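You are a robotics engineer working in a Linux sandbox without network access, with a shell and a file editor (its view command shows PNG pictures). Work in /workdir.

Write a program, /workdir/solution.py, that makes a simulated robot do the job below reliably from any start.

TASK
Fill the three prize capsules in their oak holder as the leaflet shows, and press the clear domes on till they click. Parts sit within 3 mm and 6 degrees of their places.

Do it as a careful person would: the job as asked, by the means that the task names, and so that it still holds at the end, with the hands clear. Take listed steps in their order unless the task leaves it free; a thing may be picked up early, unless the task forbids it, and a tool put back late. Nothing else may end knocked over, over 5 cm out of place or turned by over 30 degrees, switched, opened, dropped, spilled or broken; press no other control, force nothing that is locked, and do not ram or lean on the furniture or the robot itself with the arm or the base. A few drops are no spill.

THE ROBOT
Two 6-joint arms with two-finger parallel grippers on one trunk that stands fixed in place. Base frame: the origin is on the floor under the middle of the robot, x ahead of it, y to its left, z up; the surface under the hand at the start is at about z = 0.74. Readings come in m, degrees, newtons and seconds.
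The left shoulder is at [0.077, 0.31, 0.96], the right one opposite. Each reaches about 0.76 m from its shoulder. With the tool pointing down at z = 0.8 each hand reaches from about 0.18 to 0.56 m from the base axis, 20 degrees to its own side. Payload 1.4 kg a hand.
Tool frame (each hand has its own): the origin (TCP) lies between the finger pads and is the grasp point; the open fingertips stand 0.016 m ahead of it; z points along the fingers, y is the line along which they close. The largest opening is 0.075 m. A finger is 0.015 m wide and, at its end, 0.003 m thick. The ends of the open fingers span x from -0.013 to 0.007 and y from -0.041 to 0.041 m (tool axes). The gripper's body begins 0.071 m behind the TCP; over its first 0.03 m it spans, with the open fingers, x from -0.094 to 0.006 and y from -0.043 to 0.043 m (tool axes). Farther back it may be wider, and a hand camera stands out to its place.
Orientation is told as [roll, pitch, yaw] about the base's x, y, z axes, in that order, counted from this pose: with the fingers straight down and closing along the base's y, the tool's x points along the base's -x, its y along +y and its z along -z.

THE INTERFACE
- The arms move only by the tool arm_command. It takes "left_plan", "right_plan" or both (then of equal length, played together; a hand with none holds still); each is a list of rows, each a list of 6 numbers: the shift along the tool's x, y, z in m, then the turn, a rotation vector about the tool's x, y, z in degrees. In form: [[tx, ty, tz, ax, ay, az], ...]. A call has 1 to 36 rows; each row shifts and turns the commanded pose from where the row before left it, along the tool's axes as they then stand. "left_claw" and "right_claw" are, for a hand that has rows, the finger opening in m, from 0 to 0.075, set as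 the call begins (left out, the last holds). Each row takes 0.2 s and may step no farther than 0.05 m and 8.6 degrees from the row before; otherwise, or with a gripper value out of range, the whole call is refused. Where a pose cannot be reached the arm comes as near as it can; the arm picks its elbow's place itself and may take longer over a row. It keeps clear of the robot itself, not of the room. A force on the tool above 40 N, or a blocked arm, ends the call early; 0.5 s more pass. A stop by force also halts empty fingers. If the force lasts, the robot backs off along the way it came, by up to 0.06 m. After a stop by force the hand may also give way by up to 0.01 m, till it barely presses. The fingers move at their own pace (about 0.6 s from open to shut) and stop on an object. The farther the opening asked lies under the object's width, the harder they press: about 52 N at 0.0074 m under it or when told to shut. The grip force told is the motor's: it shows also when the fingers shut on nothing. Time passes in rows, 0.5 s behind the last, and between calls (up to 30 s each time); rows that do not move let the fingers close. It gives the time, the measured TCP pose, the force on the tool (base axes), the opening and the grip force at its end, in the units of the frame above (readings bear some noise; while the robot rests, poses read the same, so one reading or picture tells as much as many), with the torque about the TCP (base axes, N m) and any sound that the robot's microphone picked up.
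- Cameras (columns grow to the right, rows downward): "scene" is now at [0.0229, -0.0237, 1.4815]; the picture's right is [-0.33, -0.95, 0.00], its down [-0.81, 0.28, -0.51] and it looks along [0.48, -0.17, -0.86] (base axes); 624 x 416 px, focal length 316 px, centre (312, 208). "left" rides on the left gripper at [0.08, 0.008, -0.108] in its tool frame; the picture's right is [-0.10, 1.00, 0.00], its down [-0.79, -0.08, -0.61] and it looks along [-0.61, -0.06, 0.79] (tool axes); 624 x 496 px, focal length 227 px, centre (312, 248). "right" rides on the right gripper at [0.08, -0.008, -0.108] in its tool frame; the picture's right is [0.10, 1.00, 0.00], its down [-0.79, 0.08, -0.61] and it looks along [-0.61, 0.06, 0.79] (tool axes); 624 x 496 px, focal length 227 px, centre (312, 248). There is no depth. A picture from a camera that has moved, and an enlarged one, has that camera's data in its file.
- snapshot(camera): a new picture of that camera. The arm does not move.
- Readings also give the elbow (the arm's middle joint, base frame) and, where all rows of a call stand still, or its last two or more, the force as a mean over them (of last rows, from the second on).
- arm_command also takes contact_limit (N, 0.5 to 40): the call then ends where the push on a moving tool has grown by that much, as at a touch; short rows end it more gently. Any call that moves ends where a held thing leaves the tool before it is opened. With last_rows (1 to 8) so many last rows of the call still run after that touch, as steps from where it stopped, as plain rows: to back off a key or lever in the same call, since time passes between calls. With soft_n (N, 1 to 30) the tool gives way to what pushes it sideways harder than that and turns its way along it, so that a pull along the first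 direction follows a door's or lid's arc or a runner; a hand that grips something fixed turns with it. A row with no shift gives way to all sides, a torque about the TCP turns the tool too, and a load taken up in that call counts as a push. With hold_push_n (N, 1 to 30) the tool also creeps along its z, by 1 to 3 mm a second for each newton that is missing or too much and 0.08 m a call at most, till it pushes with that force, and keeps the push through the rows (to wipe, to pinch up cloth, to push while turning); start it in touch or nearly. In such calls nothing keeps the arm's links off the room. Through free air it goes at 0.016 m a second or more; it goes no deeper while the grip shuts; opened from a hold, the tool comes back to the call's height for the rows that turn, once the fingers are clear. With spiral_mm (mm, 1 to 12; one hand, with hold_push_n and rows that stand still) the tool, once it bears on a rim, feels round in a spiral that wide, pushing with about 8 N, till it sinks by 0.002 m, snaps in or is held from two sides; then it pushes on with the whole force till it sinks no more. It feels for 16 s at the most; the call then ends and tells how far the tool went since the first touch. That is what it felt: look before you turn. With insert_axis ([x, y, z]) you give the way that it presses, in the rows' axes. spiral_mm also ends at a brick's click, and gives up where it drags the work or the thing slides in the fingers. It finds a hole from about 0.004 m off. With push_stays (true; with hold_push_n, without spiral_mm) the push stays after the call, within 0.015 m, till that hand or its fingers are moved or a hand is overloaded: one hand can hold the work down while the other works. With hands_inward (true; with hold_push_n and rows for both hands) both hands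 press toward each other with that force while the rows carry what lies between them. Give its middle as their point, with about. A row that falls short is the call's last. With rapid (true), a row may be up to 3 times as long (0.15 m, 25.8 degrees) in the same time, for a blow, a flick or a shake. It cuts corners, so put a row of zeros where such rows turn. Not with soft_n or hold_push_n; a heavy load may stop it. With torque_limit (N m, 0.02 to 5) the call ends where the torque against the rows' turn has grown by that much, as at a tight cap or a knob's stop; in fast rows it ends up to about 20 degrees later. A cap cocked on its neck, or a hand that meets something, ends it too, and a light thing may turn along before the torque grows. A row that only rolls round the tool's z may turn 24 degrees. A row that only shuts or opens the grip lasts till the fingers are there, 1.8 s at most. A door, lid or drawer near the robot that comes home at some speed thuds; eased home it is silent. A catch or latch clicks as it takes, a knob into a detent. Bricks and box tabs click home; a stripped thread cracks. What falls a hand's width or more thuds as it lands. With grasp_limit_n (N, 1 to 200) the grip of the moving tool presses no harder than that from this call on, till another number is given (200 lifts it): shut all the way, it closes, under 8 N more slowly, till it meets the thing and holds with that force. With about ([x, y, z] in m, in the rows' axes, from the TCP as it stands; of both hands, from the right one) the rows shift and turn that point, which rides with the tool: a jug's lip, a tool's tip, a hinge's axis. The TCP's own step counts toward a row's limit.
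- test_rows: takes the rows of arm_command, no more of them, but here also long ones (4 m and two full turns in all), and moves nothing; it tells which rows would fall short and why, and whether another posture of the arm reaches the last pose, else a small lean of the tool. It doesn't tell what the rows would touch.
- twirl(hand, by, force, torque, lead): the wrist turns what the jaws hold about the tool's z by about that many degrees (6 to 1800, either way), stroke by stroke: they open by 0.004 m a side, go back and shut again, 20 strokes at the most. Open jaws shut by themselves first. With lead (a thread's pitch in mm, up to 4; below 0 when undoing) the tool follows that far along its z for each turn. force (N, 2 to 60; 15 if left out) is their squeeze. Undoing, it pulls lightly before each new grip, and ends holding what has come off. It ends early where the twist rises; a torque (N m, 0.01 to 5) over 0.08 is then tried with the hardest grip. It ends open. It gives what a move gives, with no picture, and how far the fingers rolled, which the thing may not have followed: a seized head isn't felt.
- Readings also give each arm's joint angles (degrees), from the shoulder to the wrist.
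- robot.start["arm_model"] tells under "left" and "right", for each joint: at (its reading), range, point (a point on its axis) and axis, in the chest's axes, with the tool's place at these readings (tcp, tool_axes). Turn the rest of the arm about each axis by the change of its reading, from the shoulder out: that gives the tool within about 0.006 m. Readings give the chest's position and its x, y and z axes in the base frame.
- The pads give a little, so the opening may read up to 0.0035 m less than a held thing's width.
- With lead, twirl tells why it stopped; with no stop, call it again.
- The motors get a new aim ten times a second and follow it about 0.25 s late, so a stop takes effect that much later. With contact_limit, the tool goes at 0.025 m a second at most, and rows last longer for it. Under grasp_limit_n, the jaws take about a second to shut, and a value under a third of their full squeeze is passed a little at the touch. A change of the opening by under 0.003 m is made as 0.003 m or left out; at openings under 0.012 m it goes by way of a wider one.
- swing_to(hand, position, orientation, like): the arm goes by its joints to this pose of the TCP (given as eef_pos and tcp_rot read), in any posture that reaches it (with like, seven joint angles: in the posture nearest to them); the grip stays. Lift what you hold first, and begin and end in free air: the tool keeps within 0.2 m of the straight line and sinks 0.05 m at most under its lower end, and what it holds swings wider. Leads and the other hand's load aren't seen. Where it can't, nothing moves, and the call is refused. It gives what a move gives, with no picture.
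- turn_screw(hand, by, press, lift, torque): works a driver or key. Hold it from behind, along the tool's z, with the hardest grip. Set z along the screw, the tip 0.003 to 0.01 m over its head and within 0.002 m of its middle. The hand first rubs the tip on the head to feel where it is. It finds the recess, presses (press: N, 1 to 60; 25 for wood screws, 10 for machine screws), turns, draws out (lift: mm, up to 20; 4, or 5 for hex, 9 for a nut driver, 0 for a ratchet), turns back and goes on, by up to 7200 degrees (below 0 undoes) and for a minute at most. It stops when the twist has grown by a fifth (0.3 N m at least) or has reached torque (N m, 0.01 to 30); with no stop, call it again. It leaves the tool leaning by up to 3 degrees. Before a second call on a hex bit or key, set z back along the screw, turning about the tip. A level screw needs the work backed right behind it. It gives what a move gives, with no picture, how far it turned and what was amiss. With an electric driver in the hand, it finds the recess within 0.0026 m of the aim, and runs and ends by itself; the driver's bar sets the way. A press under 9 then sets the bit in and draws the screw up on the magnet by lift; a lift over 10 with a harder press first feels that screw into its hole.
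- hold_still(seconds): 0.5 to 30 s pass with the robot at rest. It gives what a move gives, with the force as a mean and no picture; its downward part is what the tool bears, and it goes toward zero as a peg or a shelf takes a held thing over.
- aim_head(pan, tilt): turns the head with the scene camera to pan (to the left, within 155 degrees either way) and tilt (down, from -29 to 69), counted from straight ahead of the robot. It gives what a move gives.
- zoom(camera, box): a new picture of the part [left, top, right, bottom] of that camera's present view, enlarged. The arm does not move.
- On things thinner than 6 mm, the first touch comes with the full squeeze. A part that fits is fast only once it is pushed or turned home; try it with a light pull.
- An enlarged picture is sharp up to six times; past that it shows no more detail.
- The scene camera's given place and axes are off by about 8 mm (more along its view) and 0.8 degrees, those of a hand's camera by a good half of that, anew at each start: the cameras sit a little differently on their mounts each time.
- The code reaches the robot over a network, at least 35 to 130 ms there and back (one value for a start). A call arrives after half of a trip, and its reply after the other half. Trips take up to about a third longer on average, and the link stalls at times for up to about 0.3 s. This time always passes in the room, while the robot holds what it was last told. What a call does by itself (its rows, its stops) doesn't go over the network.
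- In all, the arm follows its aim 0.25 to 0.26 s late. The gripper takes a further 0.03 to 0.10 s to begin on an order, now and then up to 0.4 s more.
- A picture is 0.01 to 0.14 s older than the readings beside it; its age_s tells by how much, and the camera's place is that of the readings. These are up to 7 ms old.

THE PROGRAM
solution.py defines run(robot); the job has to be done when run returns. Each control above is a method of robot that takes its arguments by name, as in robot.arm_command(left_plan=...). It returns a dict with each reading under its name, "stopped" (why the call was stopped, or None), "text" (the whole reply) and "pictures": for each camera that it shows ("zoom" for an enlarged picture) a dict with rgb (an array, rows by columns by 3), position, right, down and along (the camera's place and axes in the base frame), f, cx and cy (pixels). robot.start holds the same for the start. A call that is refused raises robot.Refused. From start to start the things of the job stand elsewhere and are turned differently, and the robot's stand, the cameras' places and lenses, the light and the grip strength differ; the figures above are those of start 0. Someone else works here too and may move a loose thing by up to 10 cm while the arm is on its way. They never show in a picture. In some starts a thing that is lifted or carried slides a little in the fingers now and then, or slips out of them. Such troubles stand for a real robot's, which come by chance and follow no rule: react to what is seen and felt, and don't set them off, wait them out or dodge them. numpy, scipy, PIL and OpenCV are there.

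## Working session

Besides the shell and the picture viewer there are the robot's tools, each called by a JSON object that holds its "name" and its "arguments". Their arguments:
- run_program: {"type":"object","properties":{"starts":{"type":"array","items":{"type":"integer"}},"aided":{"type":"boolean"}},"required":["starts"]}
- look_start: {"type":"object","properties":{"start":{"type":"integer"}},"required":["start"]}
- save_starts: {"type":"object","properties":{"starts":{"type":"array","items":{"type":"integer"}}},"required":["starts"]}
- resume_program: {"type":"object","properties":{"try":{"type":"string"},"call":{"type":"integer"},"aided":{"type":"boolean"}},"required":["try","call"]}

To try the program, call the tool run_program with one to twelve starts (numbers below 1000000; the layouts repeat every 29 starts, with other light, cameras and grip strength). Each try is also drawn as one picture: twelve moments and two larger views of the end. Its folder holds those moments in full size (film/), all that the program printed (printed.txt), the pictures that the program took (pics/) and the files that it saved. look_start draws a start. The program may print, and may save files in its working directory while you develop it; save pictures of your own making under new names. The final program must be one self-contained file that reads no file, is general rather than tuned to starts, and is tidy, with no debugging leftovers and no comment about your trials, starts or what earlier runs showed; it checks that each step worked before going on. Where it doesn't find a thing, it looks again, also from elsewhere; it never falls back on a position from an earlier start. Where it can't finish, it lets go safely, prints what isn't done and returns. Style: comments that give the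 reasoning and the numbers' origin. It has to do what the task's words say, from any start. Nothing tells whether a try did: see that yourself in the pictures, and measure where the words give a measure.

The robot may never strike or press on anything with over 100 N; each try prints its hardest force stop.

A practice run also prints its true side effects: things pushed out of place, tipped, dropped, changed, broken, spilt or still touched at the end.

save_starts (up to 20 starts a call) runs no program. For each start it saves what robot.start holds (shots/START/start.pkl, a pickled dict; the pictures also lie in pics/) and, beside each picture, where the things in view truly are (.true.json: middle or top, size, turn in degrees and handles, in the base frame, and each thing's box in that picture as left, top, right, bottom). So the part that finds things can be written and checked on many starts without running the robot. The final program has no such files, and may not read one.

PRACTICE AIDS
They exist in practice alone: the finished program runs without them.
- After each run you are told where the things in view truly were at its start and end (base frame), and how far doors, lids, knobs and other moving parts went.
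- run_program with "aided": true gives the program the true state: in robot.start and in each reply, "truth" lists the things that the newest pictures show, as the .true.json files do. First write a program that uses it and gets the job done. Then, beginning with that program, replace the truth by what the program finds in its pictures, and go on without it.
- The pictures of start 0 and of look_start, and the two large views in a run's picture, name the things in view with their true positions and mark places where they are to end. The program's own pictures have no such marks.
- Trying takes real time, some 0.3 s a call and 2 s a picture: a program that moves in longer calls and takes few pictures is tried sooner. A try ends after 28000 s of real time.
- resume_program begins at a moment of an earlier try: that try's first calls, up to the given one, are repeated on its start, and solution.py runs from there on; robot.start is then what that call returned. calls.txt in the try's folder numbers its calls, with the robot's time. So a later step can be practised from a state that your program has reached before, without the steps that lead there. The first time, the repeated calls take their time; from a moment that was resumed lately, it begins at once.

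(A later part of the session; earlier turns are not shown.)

View /workdir/tmp/m.png

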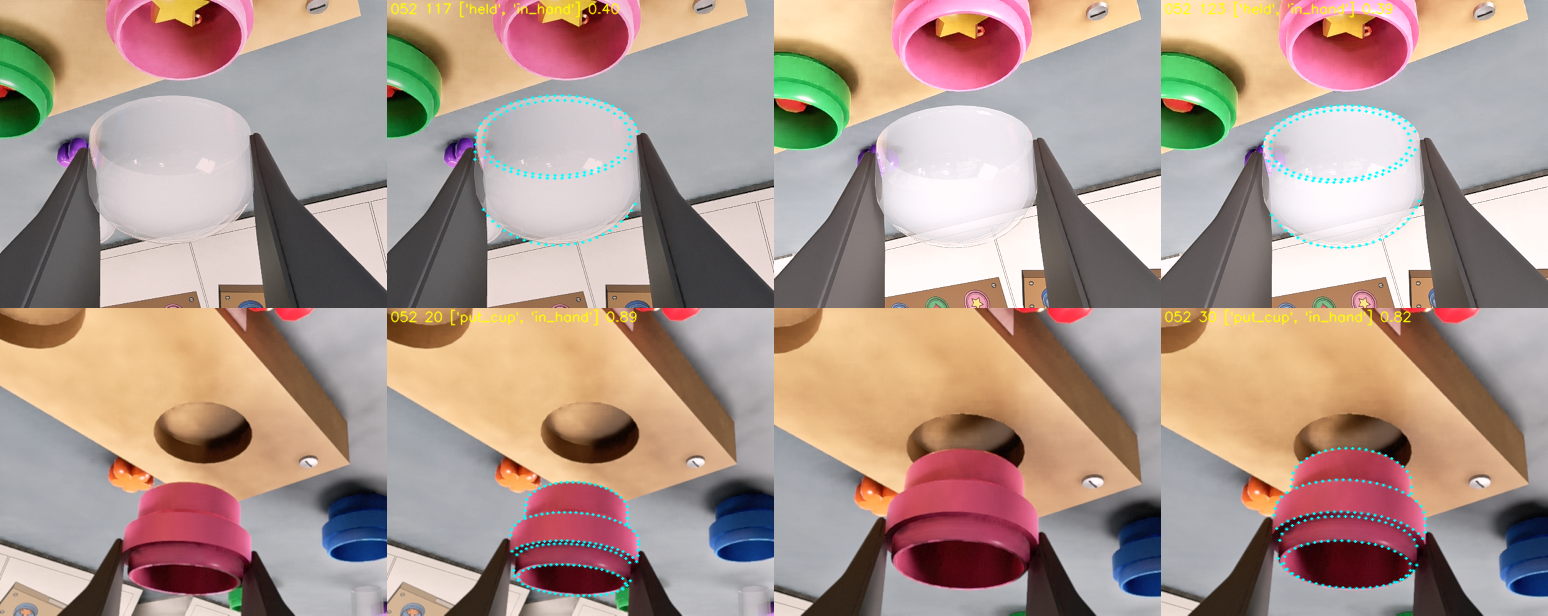

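```bash
cd /workdir; ls; ls src dev; wc -l src/*; cat src/a_base.py src/b_shapes.py
```

```text
dev
mont.py
pics
runs
shots
solution.py
src
start0
t1.py
t10.py
t11.py
t12.py
t13.py
t14.py
t15.py
t16.py
t17.py
t18.py
t19.py
t2.py
t20.py
t21.py
t22.py
t23.py
t24.py
t25.py
t26.py
t27.py
t28.py
t29.py
t3.py
t30.py
t31.py
t32.py
t33.py
t34.py
t35.py
t36.py
t37.py
t38.py
t39.py
t4.py
t40.py
t41.py
t42.py
t43.py
t44.py
t45.py
t46.py
t47.py
t48.py
t49.py
t5.py
t50.py
t51.py
t52.py
t53.py
t54.py
t55.py
t56.py
t57.py
t58.py
t59.py
t6.py
t60.py
t61.py
t62.py
t63.py
t64.py
t65.py
t66.py
t67.py
t68.py
t69.py
t7.py
t70.py
t71.py
t72.py
t73.py
t74.py
t75.py
t76.py
t77.py
t78.py
t79.py
t8.py
t9.py
tab.py
tmp
dev:
build.sh
c.sh
ex1.py
ex10.py
ex11.py
ex12.py
ex13.py
ex14.py
ex15.py
ex16.py
ex17.py
ex18.py
ex19.py
ex2.py
ex3.py
ex4.py
ex5.py
ex6.py
ex7.py
ex8.py
ex9.py
exc.py
kin.py
log.py
mv.py
p.sh
see.py
show.py
t80.py
t81.py
t82.py
util.py
vis0.py

src:
a_base.py
b_shapes.py
c_vision.py
d_arm.py
e_table.py
f_plan.py
g_job.py
   111 src/a_base.py
   146 src/b_shapes.py
   386 src/c_vision.py
   389 src/d_arm.py
   224 src/e_table.py
   189 src/f_plan.py
   579 src/g_job.py
  2024 total
"""Fill three prize capsules in their oak holder and click the domes on.

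The head camera maps the table, with the holder as its yardstick. The arms' readings are
degrees off, so each arm is calibrated by looking at the holder, and every grasp and every
fit is aimed with the hand camera, which sees part, fingers and holder in one picture.
Lengths are in m and angles in radians unless a name or comment says otherwise.
"""
import copy
from collections import namedtuple
from itertools import product

import cv2
import numpy as np
from scipy.ndimage import maximum_filter1d
from scipy.optimize import least_squares
from scipy.spatial import ConvexHull
from scipy.spatial.transform import Rotation

MM = 0.001
DEG = np.pi / 180
UP = np.array([0.0, 0.0, 1.0])
POINTING_DOWN = np.diag([-1.0, 1.0, -1.0])  # the tool's axes at zero roll, pitch and yaw
TABLE = 0.74  # height of the table top, from the task

# The leaflet, from left to right as one faces the holder's label: cup colour and its charm.
# It shows each charm in the middle of its cup, with the loop pointing away from the label.
LEAFLET = (("pink", "star"), ("green", "heart"), ("blue", "flower"))

# Sizes of the holder and the parts, measured in enlarged pictures.
HOLDER_HALF = (36.3 * MM, 125.3 * MM)
HOLDER_HEIGHT = 20 * MM
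HOLE_PITCH, HOLE_RADIUS, HOLE_DEPTH = 75 * MM, 18.3 * MM, 9 * MM
CUP_HEIGHT, CUP_SHOULDER, CUP_FLOOR, CUP_MOUTH = 28 * MM, 22 * MM, 3 * MM, 18 * MM
SEAT = HOLDER_HEIGHT - HOLE_DEPTH  # a cup's foot in its hole, above the table


class Trouble(Exception):
    """A step didn't work; the job looks at the table again and retries."""


# ---------------------------------------------------------------- poses (4 x 4 matrices)

def turn(vector):
    """Rotation matrix of a rotation vector."""
    return cv2.Rodrigues(np.asarray(vector, float))[0]


def turn_of(matrix):
    return Rotation.from_matrix(matrix).as_rotvec()


def pose(position=(0, 0, 0), rotation=np.eye(3)):
    result = np.eye(4)
    result[:3, :3], result[:3, 3] = rotation, position
    return result


def inverse(t):
    return pose(-t[:3, :3].T @ t[:3, 3], t[:3, :3].T)


def apply(t, points):
    return np.asarray(points) @ t[:3, :3].T + t[:3, 3]


def nudged(t, step):
    """The pose shifted by step[:3] and turned about its own origin by step[3:] (world axes)."""
    return pose(t[:3, 3] + step[:3], turn(step[3:]) @ t[:3, :3])


def shifted(t, shift):
    return pose(t[:3, 3] + shift, t[:3, :3])


def gap(start, end):
    """The step that nudges one pose into another."""
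    return np.r_[end[:3, 3] - start[:3, 3], turn_of(end[:3, :3] @ start[:3, :3].T)]


def upright(position, yaw=0.0):
    return pose(position, turn(UP * yaw))


def yaw_of(t):
    return np.arctan2(t[1, 0], t[0, 0])


def tilt_of(t):
    return np.arccos(np.clip(t[2, 2], -1, 1))


def wrap(angle):
    return (angle + np.pi) % (2 * np.pi) - np.pi


def apart(a, b):
    """Horizontal distance of two poses."""
    return np.linalg.norm(a[:2, 3] - b[:2, 3])


def spread(across, height, tilt, yaw):
    """Standard deviations of a pose, from mm and degrees."""
    return np.array([across * MM, across * MM, height * MM, tilt * DEG, tilt * DEG, yaw * DEG])


def tool_pose(reply, side):
    """The TCP's pose as the motors read it."""
    angles = Rotation.from_euler("xyz", reply[side + "_tcp_rot"], degrees=True)
    return pose(reply[side + "_eef_pos"], angles.as_matrix() @ POINTING_DOWN)


# ---------------------------------------------------------------- shapes

def faces_of(piece):
    """The planes that bound a convex piece."""
    return np.unique(ConvexHull(piece).equations.round(9), axis=0)


class Shape:
    """A thing as convex pieces (for its outline) and closed edges that show from above.

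    The origin lies in the middle of its foot. colour is (hue, its range, least chroma), the
    hue in degrees after white balance. signs tells for each piece and crease whether it is
    whiter (1) or darker (-1) inside; clear pieces don't hide each other. Edges below z = cut
    don't count.
    """

    def __init__(self, name, pieces, creases=(), colour=None, signs=None, clear=False, cut=-np.inf):
        self.name, self.pieces, self.creases = name, pieces, creases
        self.colour, self.signs, self.clear, self.cut = colour, signs, clear, cut
        self.solids = [] if clear else [faces_of(piece) for piece in pieces]
        self.points = np.vstack(pieces)
        self.height = self.points[:, 2].max()
        self.radius = np.hypot(self.points[:, 0], self.points[:, 1]).max()


def ring(radius, z, y=0.0, count=48):
    angle = np.linspace(0, 2 * np.pi, count, endpoint=False)
    return np.c_[radius * np.cos(angle), y + radius * np.sin(angle), np.full(count, z)]


def lathe(*profile):
    """A convex round piece from (radius, height) pairs in mm."""
    return np.vstack([ring(r * MM, z * MM) for r, z in profile])


def holder_shape():
    """Only its top face counts: the lower edges melt into the shadow beside them."""
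    top = np.array([[x * HOLDER_HALF[0], y * HOLDER_HALF[1], HOLDER_HEIGHT]
                    for x, y in ((-1, -1), (1, -1), (1, 1), (-1, 1))])
    holes = [ring(HOLE_RADIUS, HOLDER_HEIGHT, k * HOLE_PITCH) for k in (1, 0, -1)]
    return Shape("holder", [np.vstack([top, top - UP * HOLDER_HEIGHT])], [top] + holes, cut=HOLDER_HEIGHT - 0.1 * MM)


def cup_shape(name, hue, hue_range):
    """A foot, a wider band and the spigot that takes the dome; in a hole the foot is hidden."""
    foot, band = lathe((17.1, 0), (18, 1), (18, 12.9)), lathe((22, 12.9), (22, 22))
    spigot = lathe((19.65, 22), (19.65, 26.8), (18.6, 28))
    creases = [ring(CUP_MOUTH, CUP_HEIGHT), ring(19.65 * MM, CUP_SHOULDER), ring(22 * MM, CUP_SHOULDER)]
    shape = Shape(name, [foot, band, spigot], creases + [ring(22 * MM, 12.9 * MM)], (hue, hue_range, 0.22))
    shape.seated = Shape(name, [band, spigot], creases, shape.colour)
    return shape


def dome_shape():
    """A short tube under a flattened half ball.

    On the table its inner wall shows through the outer one. Off it, its rim is a white ring,
    and white edges show some 0.1 mm wider than they are.
    """
    angles = np.linspace(0, 88 * DEG, 14)
    walls = [lathe((rim, 0), *zip(r * np.cos(angles), 11.8 + (top - 11.8) * np.sin(angles)))
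             for rim, r, top in ((22, 22, 28), (20, 20.7, 26.8))]
    shape = Shape("dome", walls, clear=True)
    shape.lifted = Shape("dome", [walls[0] * 22.1 / 22], [ring(22.1 * MM, 0), ring(20.1 * MM, 0)],
                         signs=(1, 1, -1), clear=True)
    return shape


def upturned_shape(shape, *creases):
    """A cup or dome that has fallen on its head; the creases are (radius, height) pairs in mm."""
    upturned = Shape("upturned " + shape.name, [apply(FLIP, piece) for piece in shape.pieces],
                     [lathe(crease) for crease in creases], shape.colour, clear=shape.clear)
    upturned.upright = shape
    return upturned


def charm_shape(name, sectors, loop, hue, hue_range, core=0):
    """A puffy charm from its outline: convex sectors (mm) round x = core, with the loop toward +x.

    Toward both faces the outline shrinks round that point.
    """
    layers = ((0, 0.72), (0.5, 0.845), (3.6, 1), (8.4, 1), (11.5, 0.845), (12, 0.72))
    pieces = [np.vstack([np.c_[sector * scale + [core, 0], np.full(len(sector), z)] for z, scale in layers]) * MM
              for sector in sectors]
    shape = Shape(name, pieces, (), (hue, hue_range, 0.3))
    shape.face = [(sector * 0.87 + [core, 0]) * MM for sector in sectors]  # the lit top
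    shape.loop = np.array([loop, 0, 6]) * MM
    shape.folds = 1 if core else 5  # so many ways round it has the same outline
    return shape


def five_fold(first, radii):
    """Five like sectors; the radii (mm) spread evenly over 72 degrees from the first angle on."""
    return [np.vstack([[0, 0], np.c_[radii * np.cos(a), radii * np.sin(a)]])
            for a in (np.linspace(first + 72 * k, first + 72 * (k + 1), len(radii)) * DEG for k in range(5))]


def heart_sectors():
    """The common heart curve, cut where it is hollow."""
    t = np.linspace(0, np.pi, 25)
    x = (13 * np.cos(t) - 5 * np.cos(2 * t) - 2 * np.cos(3 * t) - np.cos(4 * t)) * 0.79
    left, right = (np.c_[x, 16 * np.sin(t) ** 3 * 0.73 * side] for side in (1, -1))
    parts = (left[:18], right[:18], left[17:21], right[17:21], np.vstack([left[20:], right[20:]]))
    return [np.vstack([[0, 0], part]) for part in parts]


HOLDER = holder_shape()
DOME = dome_shape()
# The dispenser's clear tube is no part of the job, but it is tall and its collar looks like a dome.
TUBE = Shape("tube", [lathe((14, 0), (14, 70.6)), lathe((20.1, 70.6), (20.1, 75.6)), lathe((17.2, 75.6), (17.2, 82))],
             [ring(15 * MM, 82 * MM)])
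CUPS = {"pink": cup_shape("pink cup", 338, 16), "blue": cup_shape("blue cup", 217, 22),
        "green": cup_shape("green cup", 126, 17)}  # the dispenser's catch cup has hue 148
FLIP = pose(UP * CUP_HEIGHT, np.diag([1.0, -1.0, -1.0]))  # turns a cup over in its place, or a dome, which is as high
UPTURNED = {DOME: upturned_shape(DOME, (22, 28), (20, 28)),
            **{cup: upturned_shape(cup, (17.5, 28), (18, 15.1), (22, 15.1)) for cup in CUPS.values()}}
PETAL = np.array([7.4, 9.95, 10.95, 11.6, 11.8, 11.6, 10.95, 9.95, 7.4])
CHARMS = {"star": charm_shape("star", five_fold(-36, np.array([6.3, 12.05, 6.3])), 13, 49, 10),
          "heart": charm_shape("heart", heart_sectors(), 10, 357, 9, core=2),
          "flower": charm_shape("flower", five_fold(-18, PETAL), 13, 20, 10)}


def finger(side, opening):
    """A finger in tool axes, as seen from the side: a wedge whose +x edge is straight.

    Each row is a cut: z, the slanting edge's x and the thickness, in mm.
    """
    cuts = ((16.5, -5, 2.9), (-10, -28, 7.6), (-37, -56, 18), (-50, -92, 24), (-71, -92, 24))
    corners = [np.array([[x, side * (opening / MM / 2 + y), z] for x in (6, far) for y in (0, thick)])
               for z, far, thick in cuts]
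    return [np.vstack(pair) * MM for pair in zip(corners, corners[1:])]


def hand_pieces(opening):
    """What hides things from the hand camera: both fingers and the gripper's body."""
    body = np.array([[x, y, z] for x in (6, -94) for y in (-50, 50) for z in (-62, -90)]) * MM
    return finger(1, opening) + finger(-1, opening) + [body]


def rim_pieces(cup):
    """A flat collar round the mouth of a cup at this pose: it hides what the cup's wall hides."""
    inner, outer = (ring(radius, CUP_HEIGHT, count=16) for radius in (CUP_MOUTH + 0.8 * MM, 60 * MM))
    sectors = np.stack([inner, outer, np.roll(inner, 1, 0), np.roll(outer, 1, 0)], 1)
    return [apply(cup, np.vstack([sector, sector - UP * 0.2 * MM])) for sector in sectors]
```

```bash
cd /workdir; cat src/d_arm.py
```

```text
# ---------------------------------------------------------------- arms

JOINTS = [0, 1, 3, 4, 5, 6]  # the third of the seven readings belongs to no joint


class Chain:
    """An arm's kinematics as robot.start gives them; works on many poses at once."""

    def __init__(self, model, chest):
        self.zero, self.limits = np.radians(model["at"])[JOINTS], np.radians(model["range"])[JOINTS]
        self.points = np.array(model["point"])[JOINTS] + chest
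        self.axes = np.array(model["axis"])[JOINTS]
        self.axes /= np.linalg.norm(self.axes, axis=1)[:, None]
        axes = Rotation.from_matrix(np.transpose(model["tool_axes"])).as_matrix()
        self.tool = pose(np.array(model["tcp"]) + chest, axes)
        self.twists = np.zeros((6, 4, 4))
        for twist, axis, point in zip(self.twists, self.axes, self.points):
            twist[:3, :3], twist[:3, 3] = np.cross(np.eye(3), axis), np.cross(point, axis)

    def forward(self, joints):
        """Tool poses (n, 4, 4) and their Jacobians (n, 6, 6)."""
        frames = np.tile(np.eye(4), (len(joints), 1, 1))
        axes, points = np.zeros((2, len(joints), 6, 3))
        for j, twist in enumerate(self.twists):
            axes[:, j] = frames[:, :3, :3] @ self.axes[j]
            points[:, j] = frames[:, :3, :3] @ self.points[j] + frames[:, :3, 3]
            angle = (joints[:, j] - self.zero[j])[:, None, None]
            frames = frames @ (np.eye(4) + np.sin(angle) * twist + (1 - np.cos(angle)) * (twist @ twist))
        tools = frames @ self.tool
        levers = np.cross(axes, tools[:, None, :3, 3] - points)
        return tools, np.concatenate([levers, axes], 2).transpose(0, 2, 1)

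    def solve(self, targets, joints=None):
        """Joint angles for the poses, elbow up, and which poses they do reach."""
        if joints is None:
            azimuth = self.azimuth(targets)
            joints = np.tile(np.radians([0, 30, 90, 40, 90, 0]), (len(targets), 1))
            joints[:, 0], joints[:, 5] = -azimuth, wrap(heading_of(targets) - azimuth)
        for _ in range(25):
            tools, jacobians = self.forward(joints)
            turns = turn_of(targets[:, :3, :3] @ tools[:, :3, :3].transpose(0, 2, 1))
            miss = np.c_[targets[:, :3, 3] - tools[:, :3, 3], turns]
            if np.abs(miss).max() < 1e-5:
                break
            across = jacobians.transpose(0, 2, 1)
            step = np.linalg.solve(across @ jacobians + 2e-5 * np.eye(6), across @ miss[..., None])[..., 0]
            joints = joints + step / np.maximum(1, np.abs(step).max(1, keepdims=True) / 0.4)
        return joints, np.abs(miss).max(1) < 0.3 * MM

    def azimuth(self, poses):
        return np.arctan2(poses[..., 1, 3] - self.points[0, 1], poses[..., 0, 3] - self.points[0, 0])


def heading_of(tools):
    """Where the hand faces: 0 when it closes along y with its camera on the robot's side."""
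    return np.arctan2(-tools[..., 0, 1], tools[..., 1, 1])


def hand_axes(heading, lean):
    """The tool's axes with the fingertips leaning forward, away from the camera's side."""
    return turn(UP * heading) @ turn([0, -lean, 0]) @ POINTING_DOWN


class Arm:
    """One arm with its camera. All poses that go in and out are true ones, as far as known.

    errors holds what the readings miss: the base's pose (6), each joint's offset (6), each
    joint's give under the hand's weight (6) and the camera's pose on the hand (6).
    """

    # What the task leads one to expect of these errors.
    EXPECTED = np.r_[spread(12, 6, 0.5, 1.5), np.full(6, 2 * DEG), np.full(6, 2 * DEG),
                     spread(5, 5, 0.5, 0.5)]
    # N m per radian: a joint's torque over its lag behind the command, as the readings give them.
    STIFFNESS = np.array([80, 80, 80, 10, 10, 10])

    def __init__(self, robot, side):
        self.robot, self.side = robot, side
        self.chain = Chain(robot.start["arm_model"][side], np.array(robot.start["chest position"]))
        picture = robot.start["pictures"][side]
        self.lens = picture["f"], np.array([picture["cx"], picture["cy"]])
        self.mount = inverse(tool_pose(robot.start, side)) @ given_camera(picture)
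        self.errors, self.sightings, self.gains = np.zeros(24), [], np.ones(3)
        self.parked = self.shut = self.clicked = False
        self.blocked = []  # poses that it didn't get down to
        self.note(robot.start)

    def note(self, reply):
        self.reply = reply
        self.clicked |= any(line.startswith("heard") and ("snap" in line or "click" in line)
                            for line in reply.get("text", "").splitlines())
        self.reading, self.width = tool_pose(reply, self.side), reply[self.side + "_grip_width"]
        coarse = np.radians(reply[self.side + "_joint angles"])[None, JOINTS]
        self.joints = self.chain.solve(self.reading[None], coarse)[0][0]  # the pose has more digits
        return reply

    # ---- the error model

    def bent(self, joints, errors):
        """What is to be added to the joints' readings; a Jacobian's z row is the weight's lever."""
        return errors[6:12] + errors[12:18] * self.chain.forward(joints)[1][:, 2]

    def base(self, errors):
        foot = pose(self.chain.points[0])
        return nudged(foot, errors[:6]) @ inverse(foot)

    def tools_at(self, joints, errors):
        return self.base(errors) @ self.chain.forward(joints + self.bent(joints, errors))[0]

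    def joints_for(self, tools):
        """The readings at which the tool truly has these poses, and which can be had."""
        true, reached = self.chain.solve(inverse(self.base(self.errors)) @ tools)
        return true - self.bent(true - self.bent(true, self.errors), self.errors), reached

    def ease(self, tools):
        """For each pose, how far the joints stay from their stops (below 0: out of reach)."""
        joints, reached = self.joints_for(tools)
        room = np.minimum(joints - self.chain.limits[:, 0], self.chain.limits[:, 1] - joints)
        room[:, 2] = (room[:, 2] - 14 * DEG) / 2  # a nearly straight arm can't be steered along its length
        return np.where(reached, room.min(1), -1.0)

    @property
    def tool(self):
        return self.tools_at(self.joints[None], self.errors)[0]

    @property
    def force(self):
        return np.array(self.reply.get(self.side + "_mean force", self.reply[self.side + "_force"]))

    @property
    def holding(self):
        return self.shut and self.width > 8 * MM

    @property
    def eye(self):
        """The camera's pose on the hand."""
        return nudged(self.mount, self.errors[18:])

    @property
    def camera(self):
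        return self.tool @ self.eye

    def learn(self, view, found, true_place, on_hand=False):
        """Refit the errors, now that a thing of known place (on_hand: in tool axes) was seen."""
        # Backlash, which the model leaves out, is some 0.7 mm and 0.15 degrees at the holder.
        slack = spread(0.1, 0.1, 0.3, 0.3) if on_hand else spread(0.7, 0.7, 0.15, 0.15)
        unseen = spread(100, 100, 30, 30)  # a few straight edges leave some of the pose open
        doubt = np.linalg.inv(found.information + np.diag(unseen ** -2.0)) + np.diag(slack ** 2)
        weights = np.linalg.inv(np.linalg.cholesky(doubt))
        self.sightings.append((self.joints, inverse(view.camera) @ found.where, true_place, weights, on_hand))
        joints, seen, places, weights, on_hand = map(np.array, zip(*self.sightings))

        def misses(scaled):
            errors = scaled * self.EXPECTED
            tools = np.where(on_hand[:, None, None], np.eye(4), self.tools_at(joints, errors))
            poses = tools @ nudged(self.mount, errors[18:]) @ seen
            turns = turn_of(poses[:, :3, :3] @ places[:, :3, :3].transpose(0, 2, 1))
            miss = np.c_[poses[:, :3, 3] - places[:, :3, 3], turns]
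            return np.r_[(weights @ miss[..., None]).ravel(), scaled]

        best = least_squares(misses, self.errors / self.EXPECTED, loss="soft_l1", f_scale=3, xtol=1e-4)
        self.errors = best.x * self.EXPECTED

    # ---- pictures

    def rest(self):
        """Wait till the arm is still: a picture is older than the readings beside it."""
        for _ in range(5):
            before = self.reading
            self.note(self.robot.hold_still(seconds=0.5))
            if np.all(np.abs(gap(before, self.reading)) < spread(0.5, 0.5, 0.2, 0.2)):
                break

    def picture(self, points, still=False):
        """A picture, enlarged to just hold these points; that also exposes it for them."""
        if not still:
            self.rest()
        return enlarged(self.robot, self.side, self.camera, *self.lens, points)

    def look(self, points, blockers=(), still=False):
        return self.view(self.picture(points, still), blockers)

    def view(self, picture, blockers=()):
        hand = [apply(self.tool, piece) for piece in hand_pieces(self.width)]
        return View(picture, self.camera, self.gains).behind(hand + list(blockers))

    # ---- moves

    def send(self, poses, rest=3, claw=None, **options):
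        """Command the steps between these poses (as read).

        The arm creeps on for 0.5 s, hence the still rows; over them the force reads as a mean.
        """
        steps = [inverse(before) @ after for before, after in zip(poses, poses[1:])]
        rows = [[*map(float, step[:3, 3]), *map(float, np.degrees(turn_of(step[:3, :3])))] for step in steps]
        rows += [[0] * 6] * rest
        if claw is not None:
            options[self.side + "_claw"], self.shut = float(min(claw, 0.075)), claw == 0
        self.parked = False
        for first in range(0, len(rows), 36):
            reply = self.note(self.robot.arm_command(**{self.side + "_plan": rows[first:first + 36]}, **options))
            if reply["stopped"]:
                raise Trouble("the %s arm was stopped: %s" % (self.side, reply["stopped"]))

    def open(self, width):
        self.send([], rest=4, claw=width)

    def close(self, force):
        """Touch softly first: a hard first touch jolts the part, and throws about what lies in it."""
        for limit in (4, force):
            self.send([], rest=7, claw=0, grasp_limit_n=limit)  # under a limit the jaws take a second

    def route(self, start, end, pace):
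        """Poses, one for each row, that take the joints gently from start to end, by pace a row at most."""
        tools = self.chain.forward(np.linspace(start, end, 11))[0]
        steps = np.array([gap(before, after) for before, after in zip(tools, tools[1:])])
        rows = len(steps) * np.max(np.linalg.norm(steps.reshape(-1, 2, 3), axis=2) / [pace, 7 * DEG])
        share = np.linspace(0, 1, int(1.5 * rows) + 2)[:, None]  # midway it is half again as fast
        return list(self.chain.forward(start + (end - start) * share ** 2 * (3 - 2 * share))[0])

    def reach(self, tools):
        joints, reached = self.joints_for(np.array(tools))
        if not reached.all():
            raise Trouble("the %s arm doesn't reach" % self.side)
        return joints

    def sweep(self, tool, pace=35 * MM, **options):
        """To the pose by the joints' shortest way, which keeps them all in range."""
        self.send(self.route(self.joints, self.reach([tool])[0], pace), **options)

    def line(self, tool, pace=15 * MM):
        """Straight to the pose, by pace a row at most; slower where the joints have far to turn."""
        joints = self.reach([tool])
        way = gap(self.reading, self.chain.forward(joints)[0][0])
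        length = max(np.linalg.norm(way[:3]), 0.3 * np.abs(joints - self.joints).max())  # 0.3 m: a link
        count = int(max(length / pace, np.linalg.norm(way[3:]) / (5 * DEG))) + 1
        self.send([nudged(self.reading, way * k / count) for k in range(count + 1)])

    def settle(self, tool, across=1 * MM, height=1.5 * MM):
        """Bring the tool to within so much of the pose; gives False if something is in its way.

        Friction leaves it short of its aim, so what is left is commanded again. Turning back in
        height takes 7 mm of command; twice as much without effect means a touch, of some 4 N.
        A stretched arm is stiffer, so there the force tells of it first.
        """
        lag = np.zeros(3)
        for k in range(20):
            before = self.tool
            miss = gap(before, tool)
            if np.hypot(*miss[:2]) < across * (1 + k / 20) and abs(miss[2]) < height * (1 + k / 20):
                break
            miss[2] *= abs(miss[2]) > height / 2
            self.line(nudged(before, 0.85 * miss), pace=4 * MM)
            lag += 0.85 * miss[:3] - gap(before, self.tool)[:3]
            if np.linalg.norm(lag) > 15 * MM or (self.force[2] > 4 and np.linalg.norm(self.force) > 9):
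                self.line(shifted(self.tool, -0.7 * lag))
                return False
        return True

    def wind(self, step, pace=8 * MM):
        """Move the joints' aims by this step."""
        self.send(self.route(self.joints, self.joints + step, pace))

    def nod(self, rise):
        """Raise the tool with the shoulder alone.

        Along a straight line the elbow breaks loose first and drags the tool sideways.
        """
        self.wind(np.eye(6)[1] * rise / self.chain.forward(self.joints[None])[1][0, 2, 1])

    def bear(self, force, lever=(0, 0, 0)):
        """Push straight down, at this offset from the TCP; gives the joints' step that it took.

        The joints are springs. A command straight down would push outward too, with half the
        force, so each joint is wound up by just the torque that the straight push asks of it.
        """
        bent = self.bent(self.joints[None], self.errors)[0]
        read, true = self.chain.forward(np.array([self.joints, self.joints + bent]))[1]
        felt = -np.r_[self.force, self.reply[self.side + "_wrist_torque"]]
        wanted = np.r_[-UP * force, np.cross(lever, -UP * force)]
        step = 0.85 * (true.T @ wanted - read.T @ felt) / self.STIFFNESS
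        self.wind(step)
        return step

    def rub(self, way):
        """From just above a thing, press on it with some 2 N, slide it that way and leave it."""
        self.nod(-5 * MM)
        for _ in range(3):
            if self.force[2] < 1.3:
                self.bear(2)
        end = self.tool[:3, 3] + way * (1 + 1.2 * MM / np.linalg.norm(way))  # backlash swallows about so much
        for _ in range(12):
            miss = (end - self.tool[:3, 3]) * [1, 1, 0]
            if np.linalg.norm(miss) < 0.4 * MM or miss @ way < 0:
                break
            self.line(shifted(self.tool, 0.85 * miss), pace=2 * MM)
        self.bear(0.5)  # a wrist left wound up would drag the thing back as the load comes off
        touching = self.tool[2, 3]
        for _ in range(4):
            if self.tool[2, 3] < touching + 2 * MM:
                self.nod(10 * MM)
        self.line(shifted(self.tool, UP * HOVER))

    def stir(self, way):
        """From the top of a thing, circle a little lower round a point that way off, to tip it over."""
        middle = shifted(self.tool, way - UP * 4 * MM)
        for step in ring(7 * MM, 0, count=6):
            self.line(shifted(middle, step), pace=2 * MM)
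        self.line(shifted(middle, UP * HOVER))

    def press(self, point, forces):
        """Push straight down on a point of the held thing with each force in turn, till it clicks."""
        lever, wound = point - self.tool[:3, 3], np.zeros(6)
        try:
            for force in forces:
                if not self.clicked:
                    wound += self.bear(force, lever)
        except Trouble:  # the jolt of the click may stop the arm, which then backs off by itself
            return
        self.wind(-0.9 * wound, 15 * MM)  # the rest has gone into the click; undoing that too would lift the cup

    # ---- calibration

    def viewpoints(self, holder, count):
        """Poses as unlike as may be, from which the whole holder shows above the fingertips."""
        draws = np.random.default_rng(0).uniform([-0.12, -0.1, 0.12, -50 * DEG, 0],
                                                 [0.05, 0.1, 0.2, 50 * DEG, 35 * DEG], (1500, 5))
        tools = np.array([pose(holder[:3, 3] + draw[:3], hand_axes(self.chain.azimuth(holder) + draw[3], draw[4]))
                          for draw in draws])
        local = np.array([apply(inverse(tool @ self.mount) @ holder, HOLDER.points) for tool in tools])
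        slant = local[..., :2] / local[..., 2:]  # tangents; the picture ends at 1.37 and 1.09
        tools = tools[np.all((slant > [-1.25, -0.95]) & (slant < [1.25, -0.15]), (1, 2))]
        tools = tools[self.ease(tools) > 12 * DEG]
        joints = self.joints_for(tools)[0] * [2, 2, 1, 1, 1, 0.6]  # the inner joints move the hand most
        chosen = [np.linalg.norm(joints - joints.mean(0), axis=1).argmin()]
        while len(chosen) < count:
            chosen.append(np.linalg.norm(joints[:, None] - joints[chosen], axis=2).min(1).argmax())
        return tools[chosen]

    def see_fingers(self):
        """Learn how the camera sits on the hand; gives whether the fingertips were made out."""
        tips = Shape("fingertips", [finger(side, self.width)[0] for side in (1, -1)], cut=0)
        view = View(self.picture(around(tips, self.tool, 12 * MM)), self.mount)
        guesses = variants(np.eye(4), range(-18, 19, 3))  # four times what the camera is usually off
        found = hunt(view, tips, guesses, spread(6, 6, 0.5, 0.5), 18 * MM, 1 * MM)
        if found.support > 0.75:
            self.learn(view, found, np.eye(4), on_hand=True)
        return found.support > 0.75

    def calibrate(self, room):
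        fingers, views, holder = False, 0, room.holder
        things = [piece for thing in room.things for piece in placed(*thing)]
        for tool in self.viewpoints(holder, 12):
            if self.ease(tool[None])[0] < 5 * DEG:  # what was learnt meanwhile may have put it out of reach
                continue
            self.sweep(tool, claw=0.075)
            fingers = fingers or self.see_fingers()
            # At first the holder may be 6 degrees and some centimetres from where it is expected.
            doubt, step = (10 * MM, 2 * MM) if views else (40 * MM, 4 * MM)
            picture = self.picture(around(HOLDER, holder, doubt))
            guesses = variants(holder, (-5, 0, 5)) if views else variants(holder, range(-32, 33, 8), range(-6, 7, 3))
            view = self.view(picture, things if views else ())
            found = hunt(view, HOLDER, guesses, spread(30, 30, 6, 6), doubt, step, keep=10)
            if found.support > 0.75:
                if not views:
                    self.gains = white_balance(picture)
                self.learn(view, found, holder)
                views += 1
            if fingers and views >= 5:
                return
        raise Trouble("the %s hand's camera doesn't make out the holder or its fingers" % self.side)

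    def tucked(self, tool, height, radius):
        """The pose lifted to that height at least, and drawn in to within that radius of the shoulder."""
        out = tool[:2, 3] - self.chain.points[0, :2]
        return shifted(tool, [*out * min(radius / np.linalg.norm(out) - 1, 0), max(height - tool[2, 3], 0)])

    def park(self):
        """Up and back, then to the robot's side, out of the head camera's way and the other arm's."""
        if not self.parked:
            # The tall things at the table's back begin some 0.57 m from the shoulders.
            above = np.array([self.tucked(self.tool, TABLE + rise, 0.52) for rise in np.arange(0.15, 0.06, -0.02)])
            above = above[self.ease(above) > 0]
            if len(above) and np.abs(above[0] - self.tool).max() > 20 * MM:
                self.line(above[0], pace=25 * MM)
            self.sweep(pose([0.22, 0.52 if self.side == "left" else -0.52, 1.0], POINTING_DOWN))
            self.parked = True
```

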